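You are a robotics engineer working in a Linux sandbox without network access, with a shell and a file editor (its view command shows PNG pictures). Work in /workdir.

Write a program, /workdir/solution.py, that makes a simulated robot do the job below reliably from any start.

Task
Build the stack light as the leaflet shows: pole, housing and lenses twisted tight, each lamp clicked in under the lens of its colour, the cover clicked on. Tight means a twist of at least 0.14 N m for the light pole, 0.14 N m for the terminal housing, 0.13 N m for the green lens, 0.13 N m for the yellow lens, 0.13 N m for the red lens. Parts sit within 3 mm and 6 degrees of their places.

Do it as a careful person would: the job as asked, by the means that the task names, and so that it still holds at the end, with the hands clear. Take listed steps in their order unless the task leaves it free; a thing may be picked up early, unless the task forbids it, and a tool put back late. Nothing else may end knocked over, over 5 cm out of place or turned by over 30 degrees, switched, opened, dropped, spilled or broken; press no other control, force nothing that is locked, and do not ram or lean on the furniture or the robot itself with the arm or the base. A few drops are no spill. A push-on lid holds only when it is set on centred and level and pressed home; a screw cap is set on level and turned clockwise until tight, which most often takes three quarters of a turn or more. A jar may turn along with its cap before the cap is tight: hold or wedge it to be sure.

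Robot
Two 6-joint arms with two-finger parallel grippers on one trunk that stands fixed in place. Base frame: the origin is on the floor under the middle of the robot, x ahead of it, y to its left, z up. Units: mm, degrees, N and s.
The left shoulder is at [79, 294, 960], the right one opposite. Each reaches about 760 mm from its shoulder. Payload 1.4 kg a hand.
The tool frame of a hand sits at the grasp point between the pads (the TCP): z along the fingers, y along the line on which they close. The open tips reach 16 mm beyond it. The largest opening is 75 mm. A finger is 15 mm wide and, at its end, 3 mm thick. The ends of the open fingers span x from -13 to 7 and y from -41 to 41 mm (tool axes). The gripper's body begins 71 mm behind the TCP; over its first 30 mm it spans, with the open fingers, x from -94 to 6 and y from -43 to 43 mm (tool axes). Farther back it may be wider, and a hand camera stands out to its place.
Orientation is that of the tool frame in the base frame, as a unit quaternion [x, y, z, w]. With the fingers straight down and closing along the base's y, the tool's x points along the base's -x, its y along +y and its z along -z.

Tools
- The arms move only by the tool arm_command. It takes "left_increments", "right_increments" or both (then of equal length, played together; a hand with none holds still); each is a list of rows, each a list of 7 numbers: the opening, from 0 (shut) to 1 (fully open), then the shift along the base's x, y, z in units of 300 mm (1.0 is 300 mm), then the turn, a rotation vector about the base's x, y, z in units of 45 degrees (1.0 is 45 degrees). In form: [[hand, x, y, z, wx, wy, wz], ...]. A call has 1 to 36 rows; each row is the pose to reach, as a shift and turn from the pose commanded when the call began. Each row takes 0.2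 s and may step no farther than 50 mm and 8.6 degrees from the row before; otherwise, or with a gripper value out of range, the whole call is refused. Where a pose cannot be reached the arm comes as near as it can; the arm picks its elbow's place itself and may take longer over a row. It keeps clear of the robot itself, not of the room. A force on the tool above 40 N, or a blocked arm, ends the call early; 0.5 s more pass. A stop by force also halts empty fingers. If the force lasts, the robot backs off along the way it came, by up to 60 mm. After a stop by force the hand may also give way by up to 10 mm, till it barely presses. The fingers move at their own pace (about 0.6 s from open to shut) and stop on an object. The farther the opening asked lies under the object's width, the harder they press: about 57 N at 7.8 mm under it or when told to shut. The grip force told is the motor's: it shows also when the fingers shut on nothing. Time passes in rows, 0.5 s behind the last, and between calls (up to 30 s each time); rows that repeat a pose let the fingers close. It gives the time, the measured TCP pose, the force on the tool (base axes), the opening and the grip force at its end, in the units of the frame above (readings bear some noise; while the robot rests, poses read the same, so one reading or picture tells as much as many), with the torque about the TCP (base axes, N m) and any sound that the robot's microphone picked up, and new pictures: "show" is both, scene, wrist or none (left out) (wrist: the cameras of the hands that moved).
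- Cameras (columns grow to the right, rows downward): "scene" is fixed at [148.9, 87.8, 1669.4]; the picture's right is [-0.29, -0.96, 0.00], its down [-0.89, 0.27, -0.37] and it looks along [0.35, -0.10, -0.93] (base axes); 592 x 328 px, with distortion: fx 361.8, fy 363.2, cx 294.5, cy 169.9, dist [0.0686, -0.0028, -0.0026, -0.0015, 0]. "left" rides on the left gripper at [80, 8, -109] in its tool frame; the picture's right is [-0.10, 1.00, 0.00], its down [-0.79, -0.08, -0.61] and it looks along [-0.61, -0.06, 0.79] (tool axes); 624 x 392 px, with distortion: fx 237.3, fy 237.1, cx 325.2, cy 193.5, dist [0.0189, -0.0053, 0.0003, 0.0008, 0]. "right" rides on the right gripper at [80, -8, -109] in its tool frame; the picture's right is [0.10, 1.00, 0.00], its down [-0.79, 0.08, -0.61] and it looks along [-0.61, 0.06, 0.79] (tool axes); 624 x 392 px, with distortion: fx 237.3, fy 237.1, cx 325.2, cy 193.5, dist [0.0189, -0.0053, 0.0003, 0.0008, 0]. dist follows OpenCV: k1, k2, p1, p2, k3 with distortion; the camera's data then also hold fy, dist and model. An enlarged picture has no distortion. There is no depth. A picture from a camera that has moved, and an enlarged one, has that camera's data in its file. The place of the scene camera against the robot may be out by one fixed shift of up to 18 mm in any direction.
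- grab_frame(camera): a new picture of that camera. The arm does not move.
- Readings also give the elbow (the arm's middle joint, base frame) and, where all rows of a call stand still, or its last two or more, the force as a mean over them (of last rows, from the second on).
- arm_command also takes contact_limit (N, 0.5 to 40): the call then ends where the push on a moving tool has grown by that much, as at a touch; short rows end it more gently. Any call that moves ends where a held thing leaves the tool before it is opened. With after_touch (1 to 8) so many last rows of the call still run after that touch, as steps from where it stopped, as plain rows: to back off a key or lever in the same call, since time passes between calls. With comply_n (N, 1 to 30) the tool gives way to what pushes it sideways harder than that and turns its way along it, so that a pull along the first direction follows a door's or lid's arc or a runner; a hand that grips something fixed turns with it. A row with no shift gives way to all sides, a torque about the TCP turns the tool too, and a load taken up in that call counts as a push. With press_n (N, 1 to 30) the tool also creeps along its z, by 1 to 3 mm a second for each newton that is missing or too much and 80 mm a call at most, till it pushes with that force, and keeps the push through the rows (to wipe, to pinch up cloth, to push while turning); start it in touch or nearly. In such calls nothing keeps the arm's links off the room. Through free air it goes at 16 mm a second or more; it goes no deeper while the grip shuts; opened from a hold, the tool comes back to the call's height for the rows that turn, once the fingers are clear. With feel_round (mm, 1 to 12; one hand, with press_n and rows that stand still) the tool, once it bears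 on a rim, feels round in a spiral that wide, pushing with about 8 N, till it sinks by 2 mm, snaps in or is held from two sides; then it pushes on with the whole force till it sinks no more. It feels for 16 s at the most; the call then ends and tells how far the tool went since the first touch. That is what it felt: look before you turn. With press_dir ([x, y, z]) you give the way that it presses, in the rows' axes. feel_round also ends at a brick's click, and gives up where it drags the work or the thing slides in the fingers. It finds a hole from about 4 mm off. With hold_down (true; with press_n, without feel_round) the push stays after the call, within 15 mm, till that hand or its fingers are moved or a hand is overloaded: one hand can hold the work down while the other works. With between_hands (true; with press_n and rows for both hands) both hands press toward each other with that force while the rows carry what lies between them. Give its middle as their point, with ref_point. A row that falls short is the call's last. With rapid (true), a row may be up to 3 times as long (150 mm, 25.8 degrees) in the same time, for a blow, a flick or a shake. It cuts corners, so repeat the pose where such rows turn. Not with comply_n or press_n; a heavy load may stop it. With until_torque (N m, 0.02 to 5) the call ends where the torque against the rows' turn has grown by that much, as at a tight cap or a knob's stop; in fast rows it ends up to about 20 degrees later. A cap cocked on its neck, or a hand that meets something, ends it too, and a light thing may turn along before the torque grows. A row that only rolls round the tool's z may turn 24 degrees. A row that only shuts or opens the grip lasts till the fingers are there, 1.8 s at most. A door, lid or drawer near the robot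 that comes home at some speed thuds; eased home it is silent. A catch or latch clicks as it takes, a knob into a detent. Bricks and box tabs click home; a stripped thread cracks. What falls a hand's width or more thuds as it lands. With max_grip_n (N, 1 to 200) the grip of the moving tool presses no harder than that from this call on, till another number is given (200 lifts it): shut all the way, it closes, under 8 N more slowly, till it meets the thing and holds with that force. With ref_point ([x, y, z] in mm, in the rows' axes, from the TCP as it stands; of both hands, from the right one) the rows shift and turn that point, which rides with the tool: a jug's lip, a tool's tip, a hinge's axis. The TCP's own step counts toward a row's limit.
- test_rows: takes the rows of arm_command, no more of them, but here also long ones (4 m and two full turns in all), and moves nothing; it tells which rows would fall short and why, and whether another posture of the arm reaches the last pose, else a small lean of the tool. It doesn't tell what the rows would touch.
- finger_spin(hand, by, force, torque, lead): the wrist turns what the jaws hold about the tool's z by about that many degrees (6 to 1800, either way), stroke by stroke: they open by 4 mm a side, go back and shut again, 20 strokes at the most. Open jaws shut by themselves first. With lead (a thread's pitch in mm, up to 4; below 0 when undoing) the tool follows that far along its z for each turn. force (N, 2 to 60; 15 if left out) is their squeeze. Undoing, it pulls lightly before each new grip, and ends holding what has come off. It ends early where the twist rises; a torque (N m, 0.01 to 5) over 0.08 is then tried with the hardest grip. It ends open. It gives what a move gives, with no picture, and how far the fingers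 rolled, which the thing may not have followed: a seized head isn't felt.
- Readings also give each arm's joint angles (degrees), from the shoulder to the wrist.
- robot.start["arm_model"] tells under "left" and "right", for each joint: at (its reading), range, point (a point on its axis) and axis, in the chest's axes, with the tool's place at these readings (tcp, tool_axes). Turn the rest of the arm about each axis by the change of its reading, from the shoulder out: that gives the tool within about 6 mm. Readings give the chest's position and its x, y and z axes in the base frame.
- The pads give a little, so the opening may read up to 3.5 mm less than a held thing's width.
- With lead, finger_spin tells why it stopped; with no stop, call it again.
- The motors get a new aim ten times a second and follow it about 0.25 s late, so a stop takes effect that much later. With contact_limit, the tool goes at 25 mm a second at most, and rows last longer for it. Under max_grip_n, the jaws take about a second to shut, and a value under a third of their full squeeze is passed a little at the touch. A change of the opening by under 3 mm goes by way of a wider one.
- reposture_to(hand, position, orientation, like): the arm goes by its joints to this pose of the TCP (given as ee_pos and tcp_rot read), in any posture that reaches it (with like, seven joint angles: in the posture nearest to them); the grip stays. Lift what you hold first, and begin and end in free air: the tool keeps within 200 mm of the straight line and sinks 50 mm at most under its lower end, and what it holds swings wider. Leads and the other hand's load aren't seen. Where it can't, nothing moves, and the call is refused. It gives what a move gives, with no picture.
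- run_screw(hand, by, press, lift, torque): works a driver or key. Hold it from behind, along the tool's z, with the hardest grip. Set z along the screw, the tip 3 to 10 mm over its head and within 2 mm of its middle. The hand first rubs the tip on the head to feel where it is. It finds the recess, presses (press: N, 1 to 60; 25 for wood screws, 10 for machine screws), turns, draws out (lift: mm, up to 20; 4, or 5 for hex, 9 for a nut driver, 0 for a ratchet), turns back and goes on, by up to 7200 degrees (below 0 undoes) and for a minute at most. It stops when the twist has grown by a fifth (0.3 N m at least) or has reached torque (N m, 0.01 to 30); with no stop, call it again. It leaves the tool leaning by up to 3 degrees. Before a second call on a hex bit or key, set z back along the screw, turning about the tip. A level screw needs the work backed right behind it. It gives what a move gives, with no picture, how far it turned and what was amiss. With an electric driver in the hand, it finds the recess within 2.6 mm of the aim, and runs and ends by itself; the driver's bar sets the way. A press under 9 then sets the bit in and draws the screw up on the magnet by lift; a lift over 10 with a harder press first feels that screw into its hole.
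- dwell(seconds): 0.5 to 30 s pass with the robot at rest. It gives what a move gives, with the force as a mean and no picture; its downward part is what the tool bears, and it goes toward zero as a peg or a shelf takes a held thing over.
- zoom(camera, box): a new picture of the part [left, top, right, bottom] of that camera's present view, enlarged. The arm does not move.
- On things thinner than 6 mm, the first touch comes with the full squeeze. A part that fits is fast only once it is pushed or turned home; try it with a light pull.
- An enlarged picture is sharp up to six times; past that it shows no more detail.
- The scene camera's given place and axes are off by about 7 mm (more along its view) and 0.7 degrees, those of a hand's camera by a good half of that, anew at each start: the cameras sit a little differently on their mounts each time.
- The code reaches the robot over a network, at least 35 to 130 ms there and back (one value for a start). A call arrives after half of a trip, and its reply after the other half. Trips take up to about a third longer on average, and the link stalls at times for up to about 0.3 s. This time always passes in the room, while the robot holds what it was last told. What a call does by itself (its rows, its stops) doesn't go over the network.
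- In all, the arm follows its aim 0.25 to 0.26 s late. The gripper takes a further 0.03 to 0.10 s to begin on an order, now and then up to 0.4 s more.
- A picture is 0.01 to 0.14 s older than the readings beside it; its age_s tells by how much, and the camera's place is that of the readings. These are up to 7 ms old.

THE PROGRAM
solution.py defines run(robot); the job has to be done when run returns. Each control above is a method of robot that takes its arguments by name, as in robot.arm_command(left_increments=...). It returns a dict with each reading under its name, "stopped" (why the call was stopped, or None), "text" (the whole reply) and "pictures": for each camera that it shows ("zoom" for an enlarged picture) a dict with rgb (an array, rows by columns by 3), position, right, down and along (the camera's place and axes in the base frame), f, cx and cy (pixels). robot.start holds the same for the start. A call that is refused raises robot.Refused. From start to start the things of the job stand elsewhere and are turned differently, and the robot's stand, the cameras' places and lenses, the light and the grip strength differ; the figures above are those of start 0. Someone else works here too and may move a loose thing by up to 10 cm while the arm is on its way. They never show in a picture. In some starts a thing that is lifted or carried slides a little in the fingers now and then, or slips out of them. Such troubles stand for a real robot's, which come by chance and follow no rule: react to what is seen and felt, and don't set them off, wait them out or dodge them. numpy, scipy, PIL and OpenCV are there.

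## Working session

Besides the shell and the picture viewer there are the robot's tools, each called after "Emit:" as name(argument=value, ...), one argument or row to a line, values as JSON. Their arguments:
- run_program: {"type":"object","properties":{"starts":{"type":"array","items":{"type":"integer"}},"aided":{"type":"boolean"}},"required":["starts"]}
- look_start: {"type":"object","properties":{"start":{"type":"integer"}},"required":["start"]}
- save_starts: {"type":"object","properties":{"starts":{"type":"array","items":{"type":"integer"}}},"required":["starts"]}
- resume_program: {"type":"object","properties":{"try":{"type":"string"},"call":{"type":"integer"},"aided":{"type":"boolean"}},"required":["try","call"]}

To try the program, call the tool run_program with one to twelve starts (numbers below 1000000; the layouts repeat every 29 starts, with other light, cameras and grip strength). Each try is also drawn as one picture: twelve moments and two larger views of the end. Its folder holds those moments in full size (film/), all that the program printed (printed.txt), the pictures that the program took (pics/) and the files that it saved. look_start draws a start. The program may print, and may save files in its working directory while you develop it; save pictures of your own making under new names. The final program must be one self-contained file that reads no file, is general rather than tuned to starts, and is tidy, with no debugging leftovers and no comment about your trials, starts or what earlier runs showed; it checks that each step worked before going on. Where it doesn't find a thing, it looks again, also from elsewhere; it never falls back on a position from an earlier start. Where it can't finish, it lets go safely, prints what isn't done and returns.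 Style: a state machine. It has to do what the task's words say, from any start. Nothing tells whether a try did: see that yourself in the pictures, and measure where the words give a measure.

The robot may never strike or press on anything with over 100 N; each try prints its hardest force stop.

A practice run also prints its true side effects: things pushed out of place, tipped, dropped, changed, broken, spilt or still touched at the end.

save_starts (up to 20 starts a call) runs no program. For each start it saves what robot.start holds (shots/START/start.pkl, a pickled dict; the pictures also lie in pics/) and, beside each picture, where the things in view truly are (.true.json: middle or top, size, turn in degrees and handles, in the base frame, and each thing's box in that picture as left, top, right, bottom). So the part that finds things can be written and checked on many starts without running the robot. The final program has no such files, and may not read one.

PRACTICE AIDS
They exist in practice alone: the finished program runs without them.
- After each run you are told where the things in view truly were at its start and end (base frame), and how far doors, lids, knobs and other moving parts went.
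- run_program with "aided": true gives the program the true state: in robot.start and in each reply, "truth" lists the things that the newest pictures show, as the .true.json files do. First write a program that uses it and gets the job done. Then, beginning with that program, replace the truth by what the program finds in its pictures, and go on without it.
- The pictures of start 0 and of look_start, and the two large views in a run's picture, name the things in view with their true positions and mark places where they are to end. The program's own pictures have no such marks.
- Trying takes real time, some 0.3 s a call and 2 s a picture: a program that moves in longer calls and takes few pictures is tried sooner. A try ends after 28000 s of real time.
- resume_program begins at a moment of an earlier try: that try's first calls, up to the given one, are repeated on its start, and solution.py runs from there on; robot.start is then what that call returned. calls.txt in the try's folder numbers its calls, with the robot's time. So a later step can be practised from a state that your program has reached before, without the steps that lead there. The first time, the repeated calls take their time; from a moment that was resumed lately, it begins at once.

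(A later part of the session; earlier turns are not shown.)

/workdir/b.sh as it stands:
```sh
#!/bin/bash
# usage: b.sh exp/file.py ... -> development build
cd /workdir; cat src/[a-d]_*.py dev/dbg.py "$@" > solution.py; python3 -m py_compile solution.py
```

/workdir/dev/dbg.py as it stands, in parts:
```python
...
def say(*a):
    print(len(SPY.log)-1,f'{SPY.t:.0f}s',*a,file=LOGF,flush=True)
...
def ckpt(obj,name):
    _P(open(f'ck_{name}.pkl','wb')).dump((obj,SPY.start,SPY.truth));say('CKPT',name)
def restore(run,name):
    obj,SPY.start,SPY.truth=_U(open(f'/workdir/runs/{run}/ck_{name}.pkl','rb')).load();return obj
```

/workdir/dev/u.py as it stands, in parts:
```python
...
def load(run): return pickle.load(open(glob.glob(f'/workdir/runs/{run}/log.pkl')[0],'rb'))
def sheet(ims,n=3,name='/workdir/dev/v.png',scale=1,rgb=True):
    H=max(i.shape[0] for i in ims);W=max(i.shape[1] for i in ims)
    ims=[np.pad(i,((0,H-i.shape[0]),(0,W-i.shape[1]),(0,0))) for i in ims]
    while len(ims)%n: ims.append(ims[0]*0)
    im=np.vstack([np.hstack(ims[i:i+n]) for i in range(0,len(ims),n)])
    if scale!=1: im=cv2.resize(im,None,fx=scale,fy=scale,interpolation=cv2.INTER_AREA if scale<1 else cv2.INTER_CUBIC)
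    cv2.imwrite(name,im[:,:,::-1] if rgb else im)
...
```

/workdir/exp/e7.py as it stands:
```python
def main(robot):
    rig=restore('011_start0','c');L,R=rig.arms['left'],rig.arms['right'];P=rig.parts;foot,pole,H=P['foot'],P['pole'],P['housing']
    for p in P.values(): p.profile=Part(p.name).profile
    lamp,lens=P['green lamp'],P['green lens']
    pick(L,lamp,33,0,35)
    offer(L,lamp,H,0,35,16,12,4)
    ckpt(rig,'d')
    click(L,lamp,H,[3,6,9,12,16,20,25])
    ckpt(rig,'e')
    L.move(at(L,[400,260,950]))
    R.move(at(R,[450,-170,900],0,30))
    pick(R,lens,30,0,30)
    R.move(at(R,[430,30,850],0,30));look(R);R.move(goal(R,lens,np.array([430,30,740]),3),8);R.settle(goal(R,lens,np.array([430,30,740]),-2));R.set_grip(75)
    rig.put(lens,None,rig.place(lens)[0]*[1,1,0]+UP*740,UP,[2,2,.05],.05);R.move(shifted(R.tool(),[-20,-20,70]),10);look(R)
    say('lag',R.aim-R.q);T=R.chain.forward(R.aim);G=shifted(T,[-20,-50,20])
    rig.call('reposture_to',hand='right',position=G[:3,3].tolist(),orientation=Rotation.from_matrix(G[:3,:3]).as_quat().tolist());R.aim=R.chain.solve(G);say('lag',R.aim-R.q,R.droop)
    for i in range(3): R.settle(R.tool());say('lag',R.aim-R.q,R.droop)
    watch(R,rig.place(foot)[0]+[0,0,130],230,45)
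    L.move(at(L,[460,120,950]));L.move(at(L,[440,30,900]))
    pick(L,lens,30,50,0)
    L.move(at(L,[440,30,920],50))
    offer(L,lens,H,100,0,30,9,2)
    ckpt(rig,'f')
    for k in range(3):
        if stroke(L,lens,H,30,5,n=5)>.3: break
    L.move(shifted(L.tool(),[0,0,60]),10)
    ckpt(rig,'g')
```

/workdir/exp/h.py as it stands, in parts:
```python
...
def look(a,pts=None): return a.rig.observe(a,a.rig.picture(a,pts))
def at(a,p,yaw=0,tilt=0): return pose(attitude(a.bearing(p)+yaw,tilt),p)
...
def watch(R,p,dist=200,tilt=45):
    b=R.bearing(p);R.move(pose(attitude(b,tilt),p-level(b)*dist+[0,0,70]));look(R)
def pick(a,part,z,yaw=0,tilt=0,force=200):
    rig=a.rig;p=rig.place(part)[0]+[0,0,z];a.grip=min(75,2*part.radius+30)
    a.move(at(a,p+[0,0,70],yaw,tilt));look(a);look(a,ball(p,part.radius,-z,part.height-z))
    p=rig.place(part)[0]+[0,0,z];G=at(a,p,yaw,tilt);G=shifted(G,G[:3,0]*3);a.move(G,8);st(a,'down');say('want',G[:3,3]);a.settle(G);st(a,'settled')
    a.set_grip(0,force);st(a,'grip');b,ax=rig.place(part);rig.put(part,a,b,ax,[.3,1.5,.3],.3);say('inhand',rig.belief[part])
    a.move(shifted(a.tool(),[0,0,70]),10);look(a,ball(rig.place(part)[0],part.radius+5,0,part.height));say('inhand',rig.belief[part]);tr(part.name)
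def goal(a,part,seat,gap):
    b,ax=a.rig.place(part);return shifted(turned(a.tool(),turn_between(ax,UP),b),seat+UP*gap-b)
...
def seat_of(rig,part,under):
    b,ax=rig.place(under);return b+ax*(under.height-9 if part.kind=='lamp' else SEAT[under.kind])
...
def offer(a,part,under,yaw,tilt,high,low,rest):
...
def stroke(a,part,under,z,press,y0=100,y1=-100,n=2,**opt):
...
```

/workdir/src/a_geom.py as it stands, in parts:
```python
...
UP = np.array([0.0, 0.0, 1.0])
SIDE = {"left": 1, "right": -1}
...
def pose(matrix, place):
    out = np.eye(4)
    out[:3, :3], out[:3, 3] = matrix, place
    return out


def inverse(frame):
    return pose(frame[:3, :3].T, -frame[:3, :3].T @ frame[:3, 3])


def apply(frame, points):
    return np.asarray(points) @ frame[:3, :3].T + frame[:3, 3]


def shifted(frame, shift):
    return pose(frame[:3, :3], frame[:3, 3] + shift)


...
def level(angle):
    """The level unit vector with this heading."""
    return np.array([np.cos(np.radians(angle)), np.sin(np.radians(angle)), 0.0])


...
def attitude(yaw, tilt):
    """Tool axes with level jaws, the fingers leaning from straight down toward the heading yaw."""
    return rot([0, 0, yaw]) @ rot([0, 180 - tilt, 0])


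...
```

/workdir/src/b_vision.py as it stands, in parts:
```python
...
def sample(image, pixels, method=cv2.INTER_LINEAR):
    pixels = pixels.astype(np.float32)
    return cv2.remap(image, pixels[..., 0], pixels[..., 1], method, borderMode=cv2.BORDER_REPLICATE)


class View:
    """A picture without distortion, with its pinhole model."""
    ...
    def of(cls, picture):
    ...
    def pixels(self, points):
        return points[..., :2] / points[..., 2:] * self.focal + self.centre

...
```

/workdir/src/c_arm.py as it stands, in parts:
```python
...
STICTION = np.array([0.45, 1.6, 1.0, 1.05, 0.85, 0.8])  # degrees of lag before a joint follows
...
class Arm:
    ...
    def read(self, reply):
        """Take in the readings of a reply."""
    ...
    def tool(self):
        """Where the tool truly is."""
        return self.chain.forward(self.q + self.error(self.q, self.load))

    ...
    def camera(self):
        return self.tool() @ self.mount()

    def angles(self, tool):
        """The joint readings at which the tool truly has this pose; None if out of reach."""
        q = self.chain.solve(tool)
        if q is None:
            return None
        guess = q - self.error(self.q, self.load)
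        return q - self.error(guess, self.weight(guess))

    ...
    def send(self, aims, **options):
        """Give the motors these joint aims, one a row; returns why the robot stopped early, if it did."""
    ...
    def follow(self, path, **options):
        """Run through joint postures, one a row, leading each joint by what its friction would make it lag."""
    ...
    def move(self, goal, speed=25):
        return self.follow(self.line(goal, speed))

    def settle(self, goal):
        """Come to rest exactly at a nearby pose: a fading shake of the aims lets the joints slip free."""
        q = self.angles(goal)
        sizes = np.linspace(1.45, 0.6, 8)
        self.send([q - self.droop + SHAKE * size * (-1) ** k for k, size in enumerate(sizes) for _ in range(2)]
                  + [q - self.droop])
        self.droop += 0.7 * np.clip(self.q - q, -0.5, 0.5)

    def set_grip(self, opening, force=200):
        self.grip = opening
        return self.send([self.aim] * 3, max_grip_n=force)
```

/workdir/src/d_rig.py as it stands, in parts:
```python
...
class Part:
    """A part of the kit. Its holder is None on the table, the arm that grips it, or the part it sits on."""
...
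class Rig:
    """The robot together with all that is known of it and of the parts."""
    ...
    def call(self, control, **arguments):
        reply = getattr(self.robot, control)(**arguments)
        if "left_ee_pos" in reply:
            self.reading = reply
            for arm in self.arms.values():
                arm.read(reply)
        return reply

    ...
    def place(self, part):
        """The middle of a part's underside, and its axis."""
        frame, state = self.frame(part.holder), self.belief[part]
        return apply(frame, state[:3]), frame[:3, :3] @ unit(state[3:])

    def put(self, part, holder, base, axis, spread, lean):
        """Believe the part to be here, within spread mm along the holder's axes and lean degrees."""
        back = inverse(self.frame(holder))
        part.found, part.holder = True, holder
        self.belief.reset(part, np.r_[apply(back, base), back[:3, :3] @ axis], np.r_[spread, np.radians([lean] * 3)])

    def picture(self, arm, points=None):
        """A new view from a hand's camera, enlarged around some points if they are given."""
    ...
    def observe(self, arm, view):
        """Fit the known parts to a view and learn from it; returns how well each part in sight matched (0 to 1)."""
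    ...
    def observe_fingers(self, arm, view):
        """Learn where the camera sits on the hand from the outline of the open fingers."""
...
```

```bash
cd /workdir; cat > exp/e8.py <<'E'
def main(robot):
    rig=restore('012_start0','e');L,R=rig.arms['left'],rig.arms['right'];P=rig.parts;foot,pole,H=P['foot'],P['pole'],P['housing']
    for p in P.values(): p.profile=Part(p.name).profile
    lamp,lens=P['green lamp'],P['green lens']
    rig.put(lamp,H,seat_of(rig,lamp,H),UP,[.1,.1,1],.2)
    L.move(at(L,[400,260,950]))
    R.move(at(R,[450,-170,900],0,30))
    pick(R,lens,30,0,30)
    R.move(at(R,[430,30,850],0,30));look(R);R.move(goal(R,lens,np.array([430,30,740]),3),8);R.settle(goal(R,lens,np.array([430,30,740]),-2));R.set_grip(75)
    rig.put(lens,None,rig.place(lens)[0]*[1,1,0]+UP*740,UP,[2,2,.05],.05);R.move(shifted(R.tool(),[-20,-20,70]),10);look(R)
    watch(R,rig.place(foot)[0]+[0,0,130],260,45)
    L.move(at(L,[420,120,920],50));L.move(at(L,[430,30,880],50))
    pick(L,lens,30,50,0)
    L.move(at(L,[410,50,900],50))
    offer(L,lens,H,100,0,30,9,4)
    ckpt(rig,'f')
    for k in range(4):
        if stroke(L,lens,H,30,5,n=5)>.3: break
    L.move(shifted(L.tool(),[0,0,60]),10)
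    ckpt(rig,'g')
E
./b.sh exp/h.py exp/e8.py
```

```text
(no output)
```

Emit:
resume_program(
  try="012_start0",
  call=371,
  aided=true,
)

```text
start 0: the program ran to its end; ended at 695 s after 63 calls; force stops 0; side effects: none; picture: runs/015_start0/film.png
truly, at the start (base frame, mm): light foot middle [333.0, 150.0, 754.0], turned -127.0 degrees; light pole middle [416.0, 37.0, 769.0], turned 146.0 degrees; terminal housing middle [272.0, 39.0, 760.0], turned 48.0 degrees; green lamp insert middle [599.0, 5.0, 757.0], turned -161.0 degrees; green lens middle [633.0, -168.0, 766.0], turned -116.0 degrees; yellow lamp insert middle [511.0, 44.0, 757.0], turned 166.0 degrees; yellow lens middle [357.0, -22.0, 766.0], turned 17.0 degrees; red lamp insert middle [610.0, 109.0, 757.0], turned -72.0 degrees; red lens middle [522.0, -34.0, 766.0], turned -120.0 degrees; top cover middle [371.0, 268.0, 747.0], turned 165.0 degrees; guard post middle [222.0, 319.0, 755.0], turned -45.0 degrees; lamp holder middle [488.0, -113.0, 747.0], turned -45.0 degrees; stack light leaflet middle [719.0, 280.0, 873.0], turned -44.0 degrees
truly, at the end (base frame, mm): light foot middle [322.0, 150.0, 754.0], turned -144.0 degrees; light pole middle [322.0, 150.0, 790.0], turned -122.0 degrees; terminal housing middle [322.0, 150.0, 830.0], turned 169.0 degrees; green lens middle [322.0, 150.0, 871.0], turned -149.0 degrees; yellow lamp insert middle [511.0, 44.0, 757.0], turned 166.0 degrees; yellow lens middle [357.0, -22.0, 766.0], turned 17.0 degrees; red lamp insert middle [610.0, 109.0, 757.0], turned -72.0 degrees; red lens middle [522.0, -34.0, 766.0], turned -120.0 degrees; top cover middle [371.0, 268.0, 747.0], turned 165.0 degrees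; guard post middle [222.0, 319.0, 755.0], turned -45.0 degrees; guard post middle [169.0, 363.0, 755.0], turned -45.0 degrees; lamp holder middle [488.0, -113.0, 747.0], turned -45.0 degrees; guard post middle [117.0, 407.0, 755.0], turned -45.0 degrees; stack light leaflet middle [719.0, 280.0, 873.0], turned -44.0 degrees
```

```bash
cd /workdir; grep -v " obs " runs/015_start0/log.txt | grep -vE " (down|want|settled|grip|truth) " | sed -e 's/  */ /g' -e 's/ lag\[[^]]*\]//' -e 's/\[ /[/g'| cut -c1-220
```

```text
8 605s inhand [18.4 -1.01 29.15 -0.51 0. -0.86]
10 608s inhand [18.4 -1.01 29.15 -0.51 0. -0.86]
27 642s inhand [-2.37 1.06 30.77 -0. -0. -1. ]
29 645s inhand [-2.21 0.24 30.58 -0.01 -0.01 -1. ]
37 655s gap [2.78 -0.01 31.56] [-0.3 0.08]
40 659s gap [1.81 -0.03 29.75] [-0.36 -0.18]
44 666s gap [-0.05 -0.6 10.84] [-0.03 -0.09]
47 671s gap [-0.68 1.48 7.94] [0.2 -0.16]
50 675s gap [0.17 0.16 8.24] [0.11 -0.07]
53 680s set gap [0.4 -0. 5.06] [-0.13 0.03] F[-0.2 -0.4 -0.8] M[0.02 -0.02 0. ] op48.4 G[320, 148, 875]y-31t0 F[319, 149, 754]y-118t0
53 680s CKPT f
54 682s start [0.4 -0. 5.06] F[0.8 -0.1 0.6] M[-0.03 0.02 0.03] op48.4 G[320, 149, 875]y-31t0 H[319, 149, 830]y-166t0 F[319, 149, 754]y-118t0
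56 684s turn 5 -40 [0.03 0.01 0.87] F[-2.7 0.7 2.6] M[0.01 -0.05 0.02] op48.4 G[319, 149, 871]y-71t0 H[319, 149, 830]y-166t0 F[319, 149, 754]y-118t0
58 687s turn 5 -80 [0.01 0.02 0.33] F[-1.7 0.7 2.7] M[0.01 -0.03 0.1 ] op48.4 G[319, 149, 871]y-111t0 H[319, 149, 830]y-166t0 F[319, 149, 754]y-118t0
60 690s turn 5 -120 [-0.01 -0.01 0.17] F[1.9 0.2 5.7] M[-0.17 -0.23 0.4 ] op48.4 G[322, 150, 871]y-149t0 H[322, 150, 830]y169t0 F[322, 150, 754]y-144t0
63 695s CKPT g
63 695s real 149.92214632034302 cpu 7.530722958
```

```bash
cd /workdir; cat > dev/lay.py <<'E'
import json,glob,numpy as np
TN={'light foot':'foot','light pole':'pole','terminal housing':'housing','top cover':'cover'}
for c in('green','yellow','red'): TN[c+' lens']=c+' lens';TN[c+' lamp insert']=c+' lamp'
def short(n): return {'foot':'F','pole':'P','housing':'H','cover':'C'}.get(n) or (n[0].upper() if 'lens' in n else n[0])
def layout(s):
    P={};O=[]
    for f in glob.glob(f'/workdir/shots/{s}/pics/*.true.json'):
        for t in json.load(open(f))['things']:
            if t['name'] in TN: P[TN[t['name']]]=t
            elif not any(o['centre']==t['centre'] for o in O): O.append(t)
    return P,O
def dist(p,o):
    a=np.radians(o['yaw']);d=np.array(p[:2])-o['centre'][:2];l=np.array([d@[np.cos(a),np.sin(a)],d@[-np.sin(a),np.cos(a)]])
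    sz=np.array([209,30] if 'post' in o['name'] else o['size'][:2])
    return np.linalg.norm(np.maximum(abs(l)-sz/2,0))
if __name__=='__main__':
  for s in range(29):
    P,O=layout(s);out=f'{s:2d} n{len(P)}'
    if 'foot' in P: c=P['foot']['centre'];out+=f" F({c[0]:.0f},{c[1]:.0f})"
    for key in('leaflet','holder','post'):
        ds=[(dist(t['centre'],o)-t['size'][0]/2,short(n)) for n,t in P.items() for o in O if key in o['name']]
        if ds: d=min(ds);out+=f' {key[:4]} {d[1]}{d[0]:.0f}'
    lf=[o for o in O if 'leaflet' in o['name']]
    if lf: out+=f" leafL{dist([60,300],lf[0]):.0f}"
    d=min((np.linalg.norm(np.array(a['centre'][:2])-b['centre'][:2])-a['size'][0]/2-b['size'][0]/2,short(n)+short(m)) for n,a in P.items() for m,b in P.items() if n<m);out+=f' pair {d[1]}{d[0]:.0f} far'
    for n,t in P.items():
        r=[np.hypot(t['centre'][0]-60,t['centre'][1]-y) for y in(300,-300)]
        if min(r)>620: out+=f" {short(n)}{'LR'[np.argmin(r)]}{min(r):.0f}"
    out+=' near '+' '.join(f"{short(n)}({t['centre'][0]:.0f},{t['centre'][1]:.0f})" for n,t in P.items() if t['centre'][0]<275)
    print(out,set(o['name'] for o in O)-{'guard post','lamp holder','stack light leaflet'} or '')
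E
python3 dev/lay.py
```

```text
 0 n10 F(333,150) leaf r94 hold R37 post C41 leafL445 pair Ry46 far near H(272,39) 
 1 n10 F(525,235) hold G24 post r8 pair gY26 far PL640 near  
 2 n10 F(465,-80) hold R37 post Y62 pair Cy40 far GR713 near  
 3 n10 F(657,21) leaf G56 hold g21 post C46 leafL354 pair gy33 far FL659 near  
 4 n10 F(462,109) leaf Y60 hold R34 post P75 leafL448 pair gr26 far GR661 near  
 5 n10 F(490,117) hold H28 post R-9 pair GP31 far near  {'cross rail'}
 6 n10 F(563,25) leaf F72 hold R55 post C17 leafL408 pair Py25 far near Y(270,-7) 
 7 n10 F(571,-124) leaf Y45 hold y47 post C29 leafL341 pair Pr35 far near C(268,212) 
 8 n10 F(482,233) hold R40 post H13 pair HP30 far gR656 rL660 near  
 9 n10 F(321,136) leaf R48 hold g32 post F0 leafL442 pair ry28 far RR683 near  
10 n10 F(482,-27) hold F56 post H118 pair FG51 far PL622 RR621 near Y(220,7) 
11 n10 F(445,-4) hold y40 post C38 pair PR27 far gR626 GR687 YR636 near  
12 n10 F(512,51) leaf R48 hold P60 post H101 leafL444 pair gr28 far GR647 RL623 near  
13 n10 F(515,75) leaf C78 hold y40 post G27 leafL424 pair Ry29 far near  
14 n10 F(479,-92) hold y25 post Y66 pair ry39 far GR622 near  {'cross rail'}
15 n10 F(506,-36) hold G29 post r-5 pair CP23 far yR626 near  
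16 n10 F(420,27) leaf G78 hold g29 post C5 leafL430 pair ry30 far GR715 near P(221,76) 
17 n10 F(534,46) leaf R88 hold F33 post C-1 leafL415 pair Fr25 far GR629 near  
18 n10 F(472,106) leaf F45 hold Y20 post C221 leafL284 pair gr23 far rL647 near  
19 n10 F(593,49) hold G33 post Y50 pair PR25 far near  
20 n10 F(533,51) hold G31 post Y2 pair CH50 far gR651 RL691 near  
21 n10 F(699,-31) leaf R102 hold C31 post H83 leafL386 pair Py33 far FR693 near r(217,118) 
22 n10 F(297,71) leaf R60 hold r67 post C34 leafL378 pair HY35 far gL687 GR634 near  
23 n10 F(579,-66) leaf Y82 hold R30 post C-22 leafL459 pair Fg32 far GR660 near C(268,178) 
24 n10 F(491,85) leaf R38 hold g23 post Y63 leafL405 pair CF33 far near  
25 n10 F(474,60) leaf G22 hold r39 post C-12 leafL419 pair FG33 far near  
26 n10 F(489,70) leaf R42 hold P28 post C21 leafL393 pair FG28 far yR673 RL657 near  
27 n10 F(634,-64) hold H45 post C109 pair Cg38 far FR621 near C(246,104) 
28 n9 F(350,61) leaf R49 hold y47 post F29 leafL402 pair yY51 far rR697 RL676 near  
```

```bash
cd /workdir; cat > dev/t3.py <<'E'
import sys;sys.path.insert(0,'/workdir/dev')
from u import *
from lay import *
for s in (5,14,23,25,15,18,28):
    P,O=layout(s);print(s,[(o['name'],o['centre'],o['size'],o['yaw']) for o in O if 'holder' not in o['name']], set(TN.values())-set(P))
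sheet([pickle.load(open(f'shots/{s}/start.pkl','rb'))['pictures']['scene']['rgb'] for s in (5,14,23,25,15,18,28,2,16)],3,scale=.9)
E
python3 dev/t3.py
```

```text
5 [('cross rail', [330.0, 660.0, 755.0], [123.0, 30.0, 30.0], -91.0), ('cross rail', [405.0, 660.0, 755.0], [123.0, 30.0, 30.0], -91.0), ('guard post', [470.0, 505.0, 755.0], [30.0, 30.0, 209.0], -90.0), ('guard post', [476.0, 437.0, 755.0], [30.0, 30.0, 209.0], -90.0), ('guard post', [482.0, 369.0, 755.0], [30.0, 30.0, 209.0], -90.0)] set()
14 [('cross rail', [330.0, 660.0, 755.0], [123.0, 30.0, 30.0], -91.0), ('guard post', [470.0, 505.0, 755.0], [30.0, 30.0, 209.0], -90.0), ('guard post', [476.0, 437.0, 755.0], [30.0, 30.0, 209.0], -90.0), ('guard post', [482.0, 369.0, 755.0], [30.0, 30.0, 209.0], -90.0), ('cross rail', [405.0, 660.0, 755.0], [123.0, 30.0, 30.0], -91.0)] set()
23 [('guard post', [222.0, 249.0, 755.0], [30.0, 30.0, 209.0], -45.0), ('guard post', [169.0, 292.0, 755.0], [30.0, 30.0, 209.0], -45.0), ('guard post', [117.0, 336.0, 755.0], [30.0, 30.0, 209.0], -45.0), ('stack light leaflet', [735.0, 195.0, 873.0], [420.0, 193.0, 265.0], -45.0)] set()
25 [('guard post', [222.0, 249.0, 755.0], [30.0, 30.0, 209.0], -45.0), ('stack light leaflet', [693.0, 187.0, 873.0], [420.0, 193.0, 265.0], -46.0)] set()
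15 [('guard post', [257.0, 213.0, 755.0], [30.0, 30.0, 209.0], -45.0), ('guard post', [205.0, 257.0, 755.0], [30.0, 30.0, 209.0], -45.0), ('guard post', [152.0, 301.0, 755.0], [30.0, 30.0, 209.0], -45.0)] set()
18 [('stack light leaflet', [543.0, 304.0, 873.0], [420.0, 193.0, 265.0], -47.0), ('guard post', [82.0, 372.0, 755.0], [30.0, 30.0, 209.0], -45.0)] set()
28 [('guard post', [257.0, 213.0, 755.0], [30.0, 30.0, 209.0], -45.0), ('guard post', [205.0, 257.0, 755.0], [30.0, 30.0, 209.0], -45.0), ('guard post', [152.0, 301.0, 755.0], [30.0, 30.0, 209.0], -45.0), ('stack light leaflet', [681.0, 252.0, 873.0], [420.0, 193.0, 265.0], -43.0)] {'green lamp'}
```

View /workdir/dev/v.png

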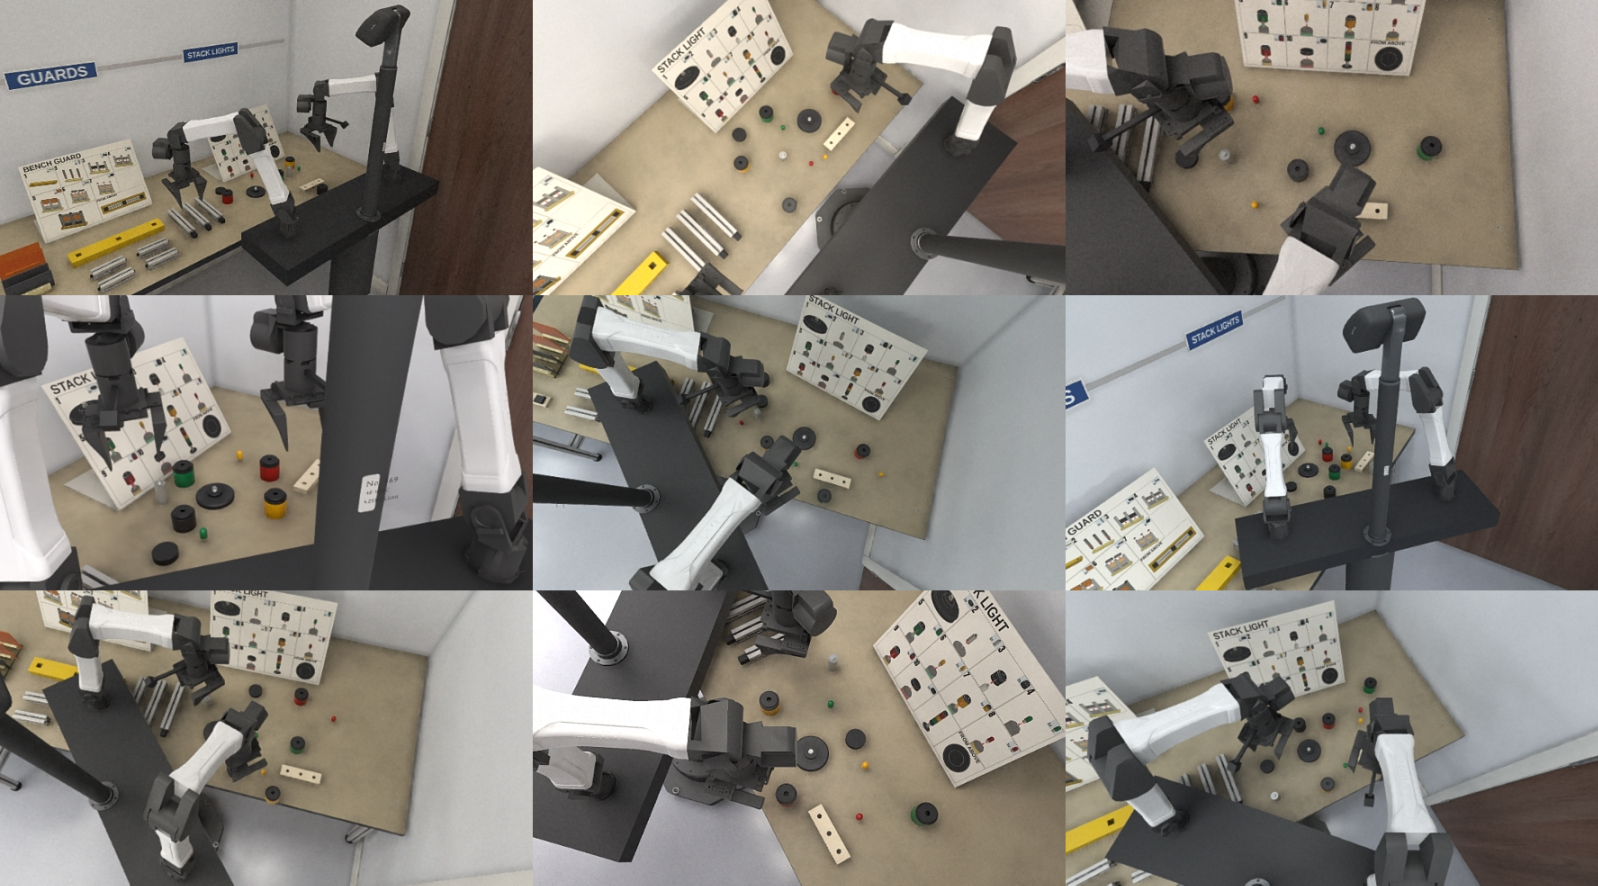

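```bash
cd /workdir; sed -i "s/\[209,30\] if/[30,209] if/" dev/lay.py; python3 dev/lay.py | awk '{for(i=1;i<=NF;i++) if($i=="post") printf "%s:%s ",$1,$(i+1)}'; cat > dev/t3.py <<'E'
import sys;sys.path.insert(0,'/workdir/dev')
from u import *
from lay import *
ims=[]
print([(s,[o['yaw'] for o in layout(s)[1] if 'holder' in o['name']]) for s in range(29)])
for s in (5,14,1,2,8,10,11,19,20,27,18,7):
    p=pickle.load(open(f'shots/{s}/start.pkl','rb'))['pictures']['scene']
    X,Y=np.meshgrid(np.arange(950,50,-3.),np.arange(600,-550,-3.),indexing='ij');W=np.stack([X,Y,X*0+740],-1)-p['position']
    c=W@np.array([p['right'],p['down'],p['along']]).T;uv=(c[...,:2]/c[...,2:]*p['f']+[p['cx'],p['cy']]).astype(np.float32)
    im=cv2.remap(p['rgb'],uv[...,0],uv[...,1],1)
    for y in(300,-300): cv2.circle(im,(int((600-y)/3),int((950-60)/3)),int(355/3),(0,0,255),1)
    for n,t in layout(s)[0].items(): cv2.circle(im,(int((600-t['centre'][1])/3),int((950-t['centre'][0])/3)),int(t['size'][0]/6),(0,255,255),1)
    cv2.putText(im,str(s),(5,20),0,.7,(255,0,0),2);ims.append(im)
sheet(ims,4)
E
python3 dev/t3.py
```

```text
0:C101 1:C38 2:P98 3:H49 4:P144 5:R69 6:C49 7:C118 8:F86 9:F90 10:H143 11:C92 12:Y170 13:C53 14:Y142 15:r84 16:C94 17:C37 18:C297 19:Y121 20:Y35 21:r122 22:C58 23:C43 24:Y43 25:C77 26:C102 27:C179 28:P84 [(0, [-45.0]), (1, [-45.0]), (2, [-45.0]), (3, [-45.0]), (4, [-45.0]), (5, [-90.0]), (6, [-45.0]), (7, [-45.0]), (8, [-45.0]), (9, [-45.0]), (10, [-45.0]), (11, [-45.0]), (12, [-45.0]), (13, [-45.0]), (14, [-90.0]), (15, [-45.0]), (16, [-45.0]), (17, [-45.0]), (18, [-45.0]), (19, [-45.0]), (20, [-90.0]), (21, [-45.0]), (22, [-45.0]), (23, [-45.0]), (24, [-45.0]), (25, [-45.0]), (26, [-45.0]), (27, [-45.0]), (28, [-45.0])]
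```

View /workdir/dev/v.png

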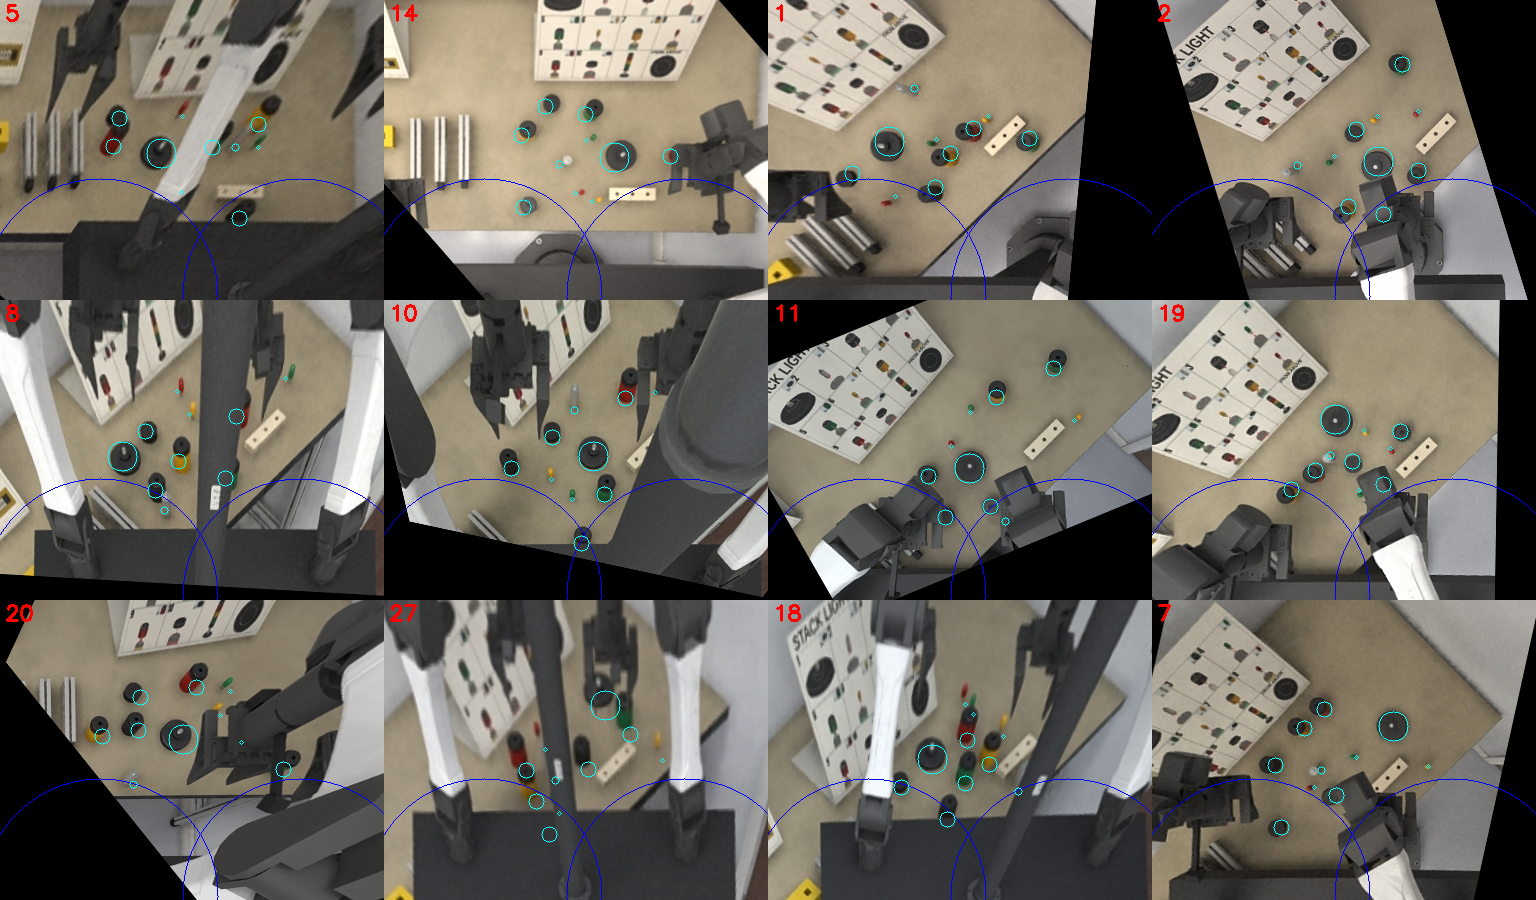

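```bash
cd /workdir; cat > exp/e9.py <<'E'
def jmove(a,G):
    q=a.angles(G);n=3+int(abs(q-a.q).max()/6);a.follow([a.q+(q-a.q)*s for s in (1-np.cos(np.linspace(0,np.pi,n+1)[1:]))/2])
def polar(a,b,r,z,yaw,tilt):
    s=SIDE[a.hand];return pose(attitude(s*(b+yaw),tilt),a.chain.points[0]*[1,1,0]+level(s*b)*r+UP*z)
def main(robot):
    rig=Rig(robot);L,R=rig.arms['left'],rig.arms['right']
    say([a.tool()[:3,3] for a in(L,R)])
    jmove(R,polar(R,0,280,950,0,10))
    for a in(L,R):
        for v in[(-10,330,900,-60,0),(-10,380,910,0,30),(-35,430,900,10,35),(-50,300,900,0,-5),(-45,330,900,70,15),(0,280,950,0,10)]:
            jmove(a,polar(a,*v));rig.picture(a)
    if 'truth' in robot.start:
        jmove(R,pose(attitude(50,75),[260,-90,1000]));
        for v in[(-25,420,960,0,30),(-25,400,900,70,0),(-25,400,900,-20,0),(-25,480,1000,0,70)]:
            jmove(L,polar(L,*v));rig.picture(R);rig.call('zoom',camera='scene',box=[140,90,400,250])
E
./b.sh exp/e9.py
```

```text
(no output)
```

Emit:
run_program(
  starts=[0],
  aided=true,
)

```text
start 0: the program ran to its end; ended at 66 s after 38 calls; force stops 0; side effects: none; picture: runs/016_start0/film.png
truly, at the start (base frame, mm): light foot middle [333.0, 150.0, 754.0], turned -127.0 degrees; light pole middle [416.0, 37.0, 769.0], turned 146.0 degrees; terminal housing middle [272.0, 39.0, 760.0], turned 48.0 degrees; green lamp insert middle [599.0, 5.0, 757.0], turned -161.0 degrees; green lens middle [633.0, -168.0, 766.0], turned -116.0 degrees; yellow lamp insert middle [511.0, 44.0, 757.0], turned 166.0 degrees; yellow lens middle [357.0, -22.0, 766.0], turned 17.0 degrees; red lamp insert middle [610.0, 109.0, 757.0], turned -72.0 degrees; red lens middle [522.0, -34.0, 766.0], turned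 -120.0 degrees; top cover middle [371.0, 268.0, 747.0], turned 165.0 degrees; guard post middle [222.0, 319.0, 755.0], turned -45.0 degrees; lamp holder middle [488.0, -113.0, 747.0], turned -45.0 degrees; stack light leaflet middle [719.0, 280.0, 873.0], turned -44.0 degrees
truly, at the end (base frame, mm): light foot middle [333.0, 150.0, 754.0], turned -127.0 degrees; light pole middle [416.0, 37.0, 769.0], turned 146.0 degrees; terminal housing middle [272.0, 39.0, 760.0], turned 48.0 degrees; green lamp insert middle [599.0, 5.0, 757.0], turned -161.0 degrees; green lens middle [633.0, -168.0, 766.0], turned -116.0 degrees; yellow lamp insert middle [511.0, 44.0, 757.0], turned 166.0 degrees; yellow lens middle [357.0, -22.0, 766.0], turned 17.0 degrees; red lens middle [522.0, -34.0, 766.0], turned -120.0 degrees; top cover middle [371.0, 268.0, 747.0], turned 165.0 degrees; lamp holder middle [488.0, -113.0, 747.0], turned -45.0 degrees; stack light leaflet middle [719.0, 280.0, 873.0], turned -44.0 degrees; guard post middle [222.0, 319.0, 755.0], turned -45.0 degrees
```

```bash
cd /workdir; cat runs/016_start0/log.txt; cat > dev/t3.py <<'E'
import sys;sys.path.insert(0,'/workdir/dev')
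from u import *
log=load('016_start0')
ims=[list(l[2]['pictures'].values())[0]['rgb'][::-1,::-1] for l in log[1:] if l[2]['pictures']]
sheet(ims[:12],3,scale=.8)
E
python3 dev/t3.py
```

```text
0 0s [array([346.07, 195.7 , 958.03]), array([ 303.63, -136.62,  957.76])]
38 66s real 74.69221520423889 cpu 1.0248807
```

View /workdir/dev/v.png

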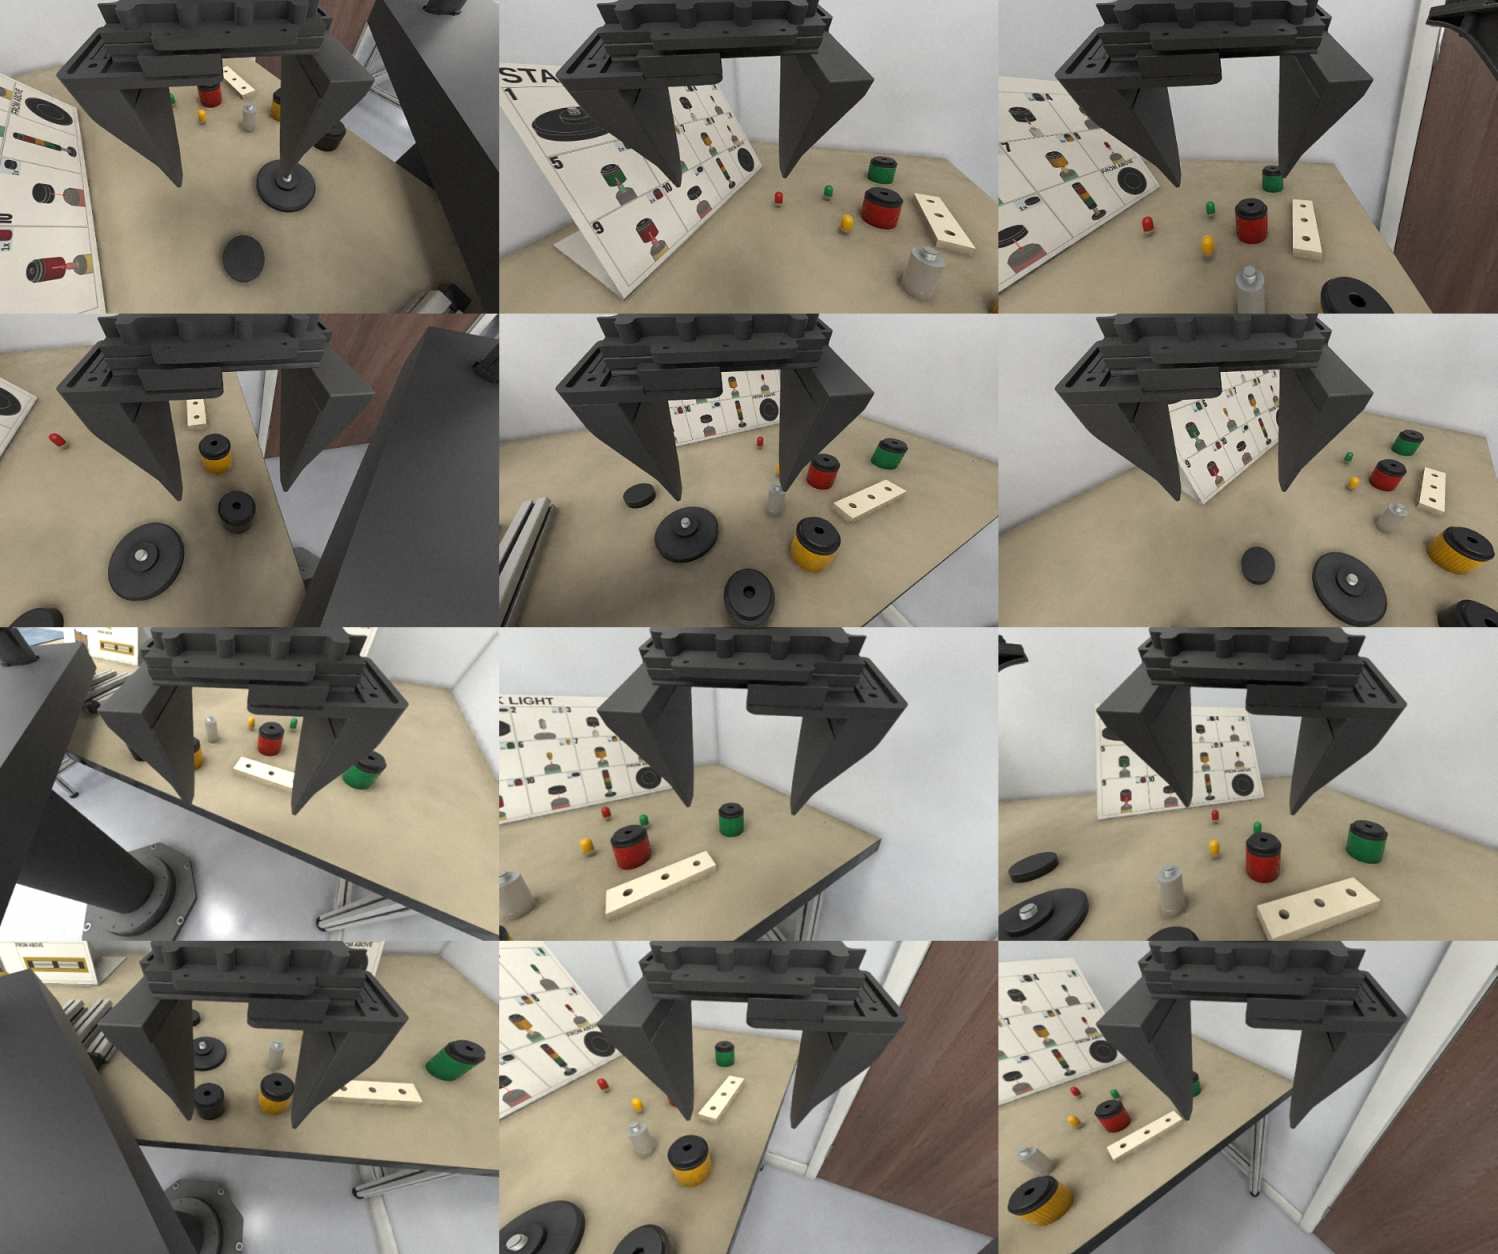

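```bash
cd /workdir; cat > dev/off.py <<'E'
import sys;sys.path.insert(0,'/workdir/dev')
from u import *
from lay import *
import time
for f in sorted(glob.glob('/workdir/src/[a-y]_*.py')): exec(compile(open(f).read(),f,'exec'))
np.set_printoptions(precision=2,suppress=True,linewidth=200)
class Fake:
    def __init__(s,log): s.start=log[0][2]
def replay(log,rig):
    for k,(n,a,r,_) in enumerate(log):
        if k and 'left_ee_pos' in r:
            for arm in rig.arms.values(): arm.read(r)
        for cam,p in r['pictures'].items():
            h=a.get('camera',cam)
            if h in SIDE: yield k,rig.arms[h],View.of(p)
E
cat > dev/t3.py <<'E'
from off import *
log=load('016_start0');rig=Rig(Fake(log))
for n,t in layout(0)[0].items(): rig.put(rig.parts[n],None,t['centre'][:2]+[740],UP,[.4,.4,.05],.05)
ims=[]
for k,a,v in replay(log,rig):
    if k==0: rig.observe_fingers(a,v)
    if k<26: rig.observe(a,v);continue
    L=rig.arms['left'];M=inverse(a.camera())@L.tool();print(k,inverse(M)[:3,3])
    side=abs(inverse(M)[1,3])>abs(inverse(M)[0,3])
    U,Z=np.meshgrid(np.arange(-150,150,.75),np.arange(-280,30,.75))
    W=np.stack([U,U*0,Z],-1) if side else np.stack([U*0+80,U,Z],-1)
    im=sample(v.rgb,v.pixels(apply(M,W)),cv2.INTER_CUBIC);im=(255*(im/255)**.7).astype(np.uint8)
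    for u in range(-140,150,20):
        for z in range(-280,30,20): cv2.circle(im,(int((u+150)/.75),int((z+280)/.75)),1,(255,0,0) if u%100 and z%100 else (0,255,0),-1)
    ims.append(im)
sheet(ims,2,scale=1.5)
E
python3 dev/t3.py
```

```text
28 [  88.72 -386.99  -46.7 ]
31 [388.96 -53.56 -59.31]
34 [ -51.6  -393.04  -58.76]
37 [ 101.61 -383.31 -135.42]
```

View /workdir/dev/v.png

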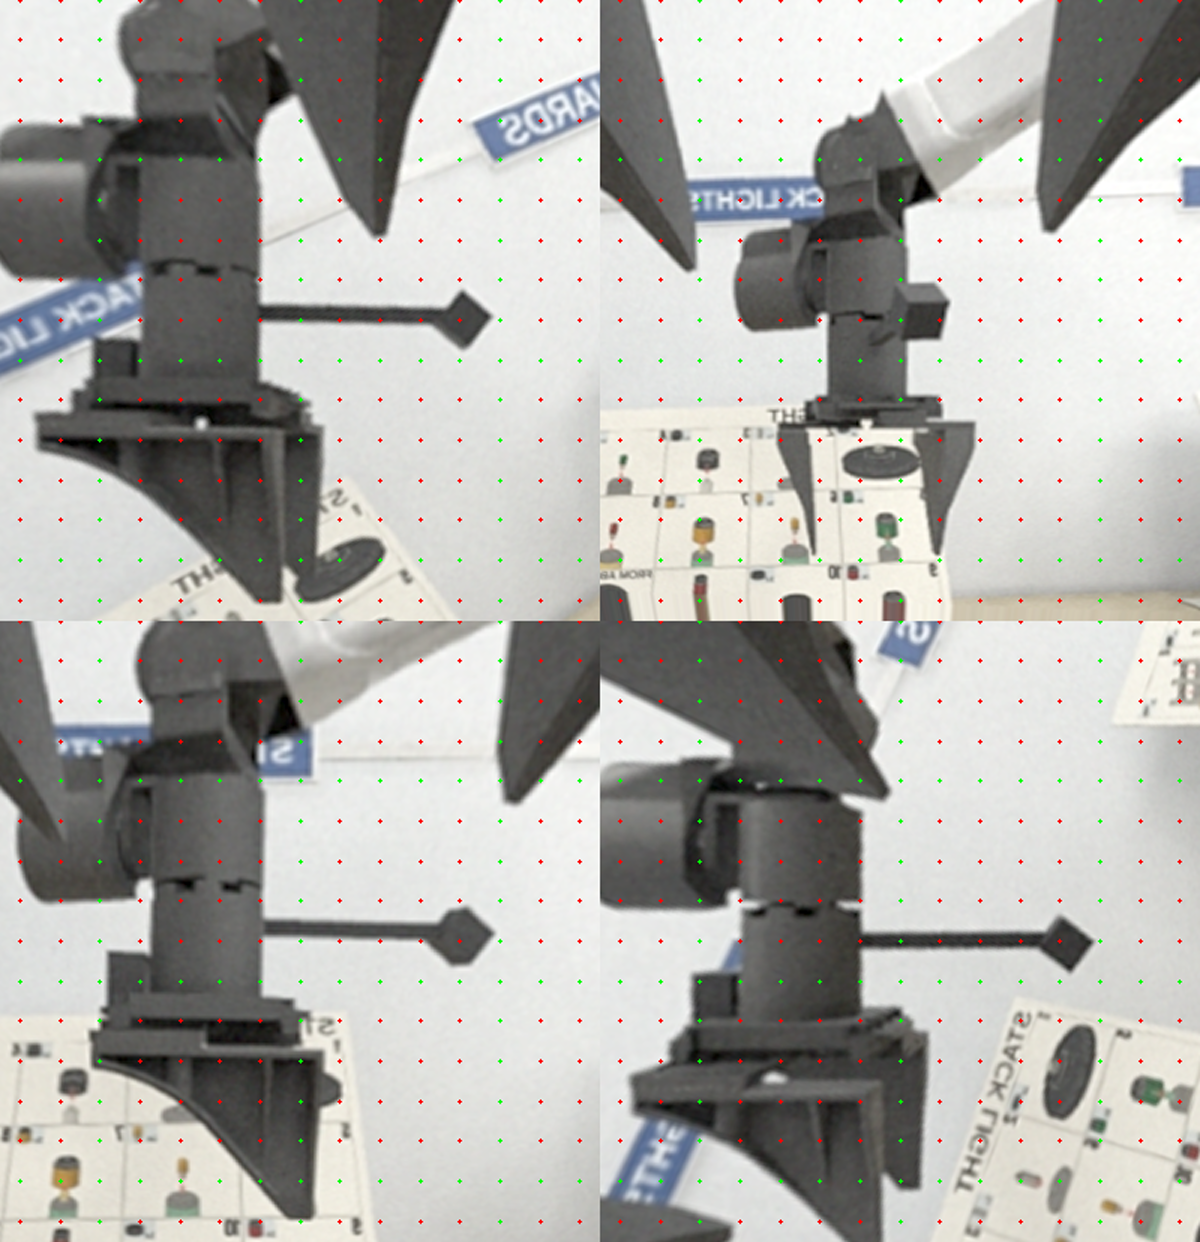

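```bash
cd /workdir; cat > exp/e9.py <<'E'
def jmove(a,G):
    q=a.angles(G);n=3+int(abs(q-a.q).max()/6);a.follow([a.q+(q-a.q)*s for s in (1-np.cos(np.linspace(0,np.pi,n+1)[1:]))/2])
def polar(a,b,r,z,yaw,tilt):
    s=SIDE[a.hand];return pose(attitude(s*(b+yaw),tilt),a.chain.points[0]*[1,1,0]+level(s*b)*r+UP*z)
def main(robot):
    rig=Rig(robot);L,R=rig.arms['left'],rig.arms['right']
    say([a.tool()[:3,3] for a in(L,R)])
    jmove(R,polar(R,0,280,950,0,10))
    for a in(L,R):
        for v in[(-10,330,900,-60,0),(-10,380,910,0,30),(-35,430,900,10,35),(-50,300,900,0,-5),(-45,330,900,70,15),(0,280,950,0,10)]:
            jmove(a,polar(a,*v));rig.picture(a)
    q0=L.q.copy();L.send([q0]*2)
    for d in list(np.arange(.6,2.3,.2))+list(np.arange(.4,-1.7,-.2)):
        L.send([q0+d*STICTION*[1.5,.8,1,1,1,1]]*2);say('ramp',L.aim-q0,L.q-q0)
E
./b.sh exp/e9.py
```

```text
(no output)
```

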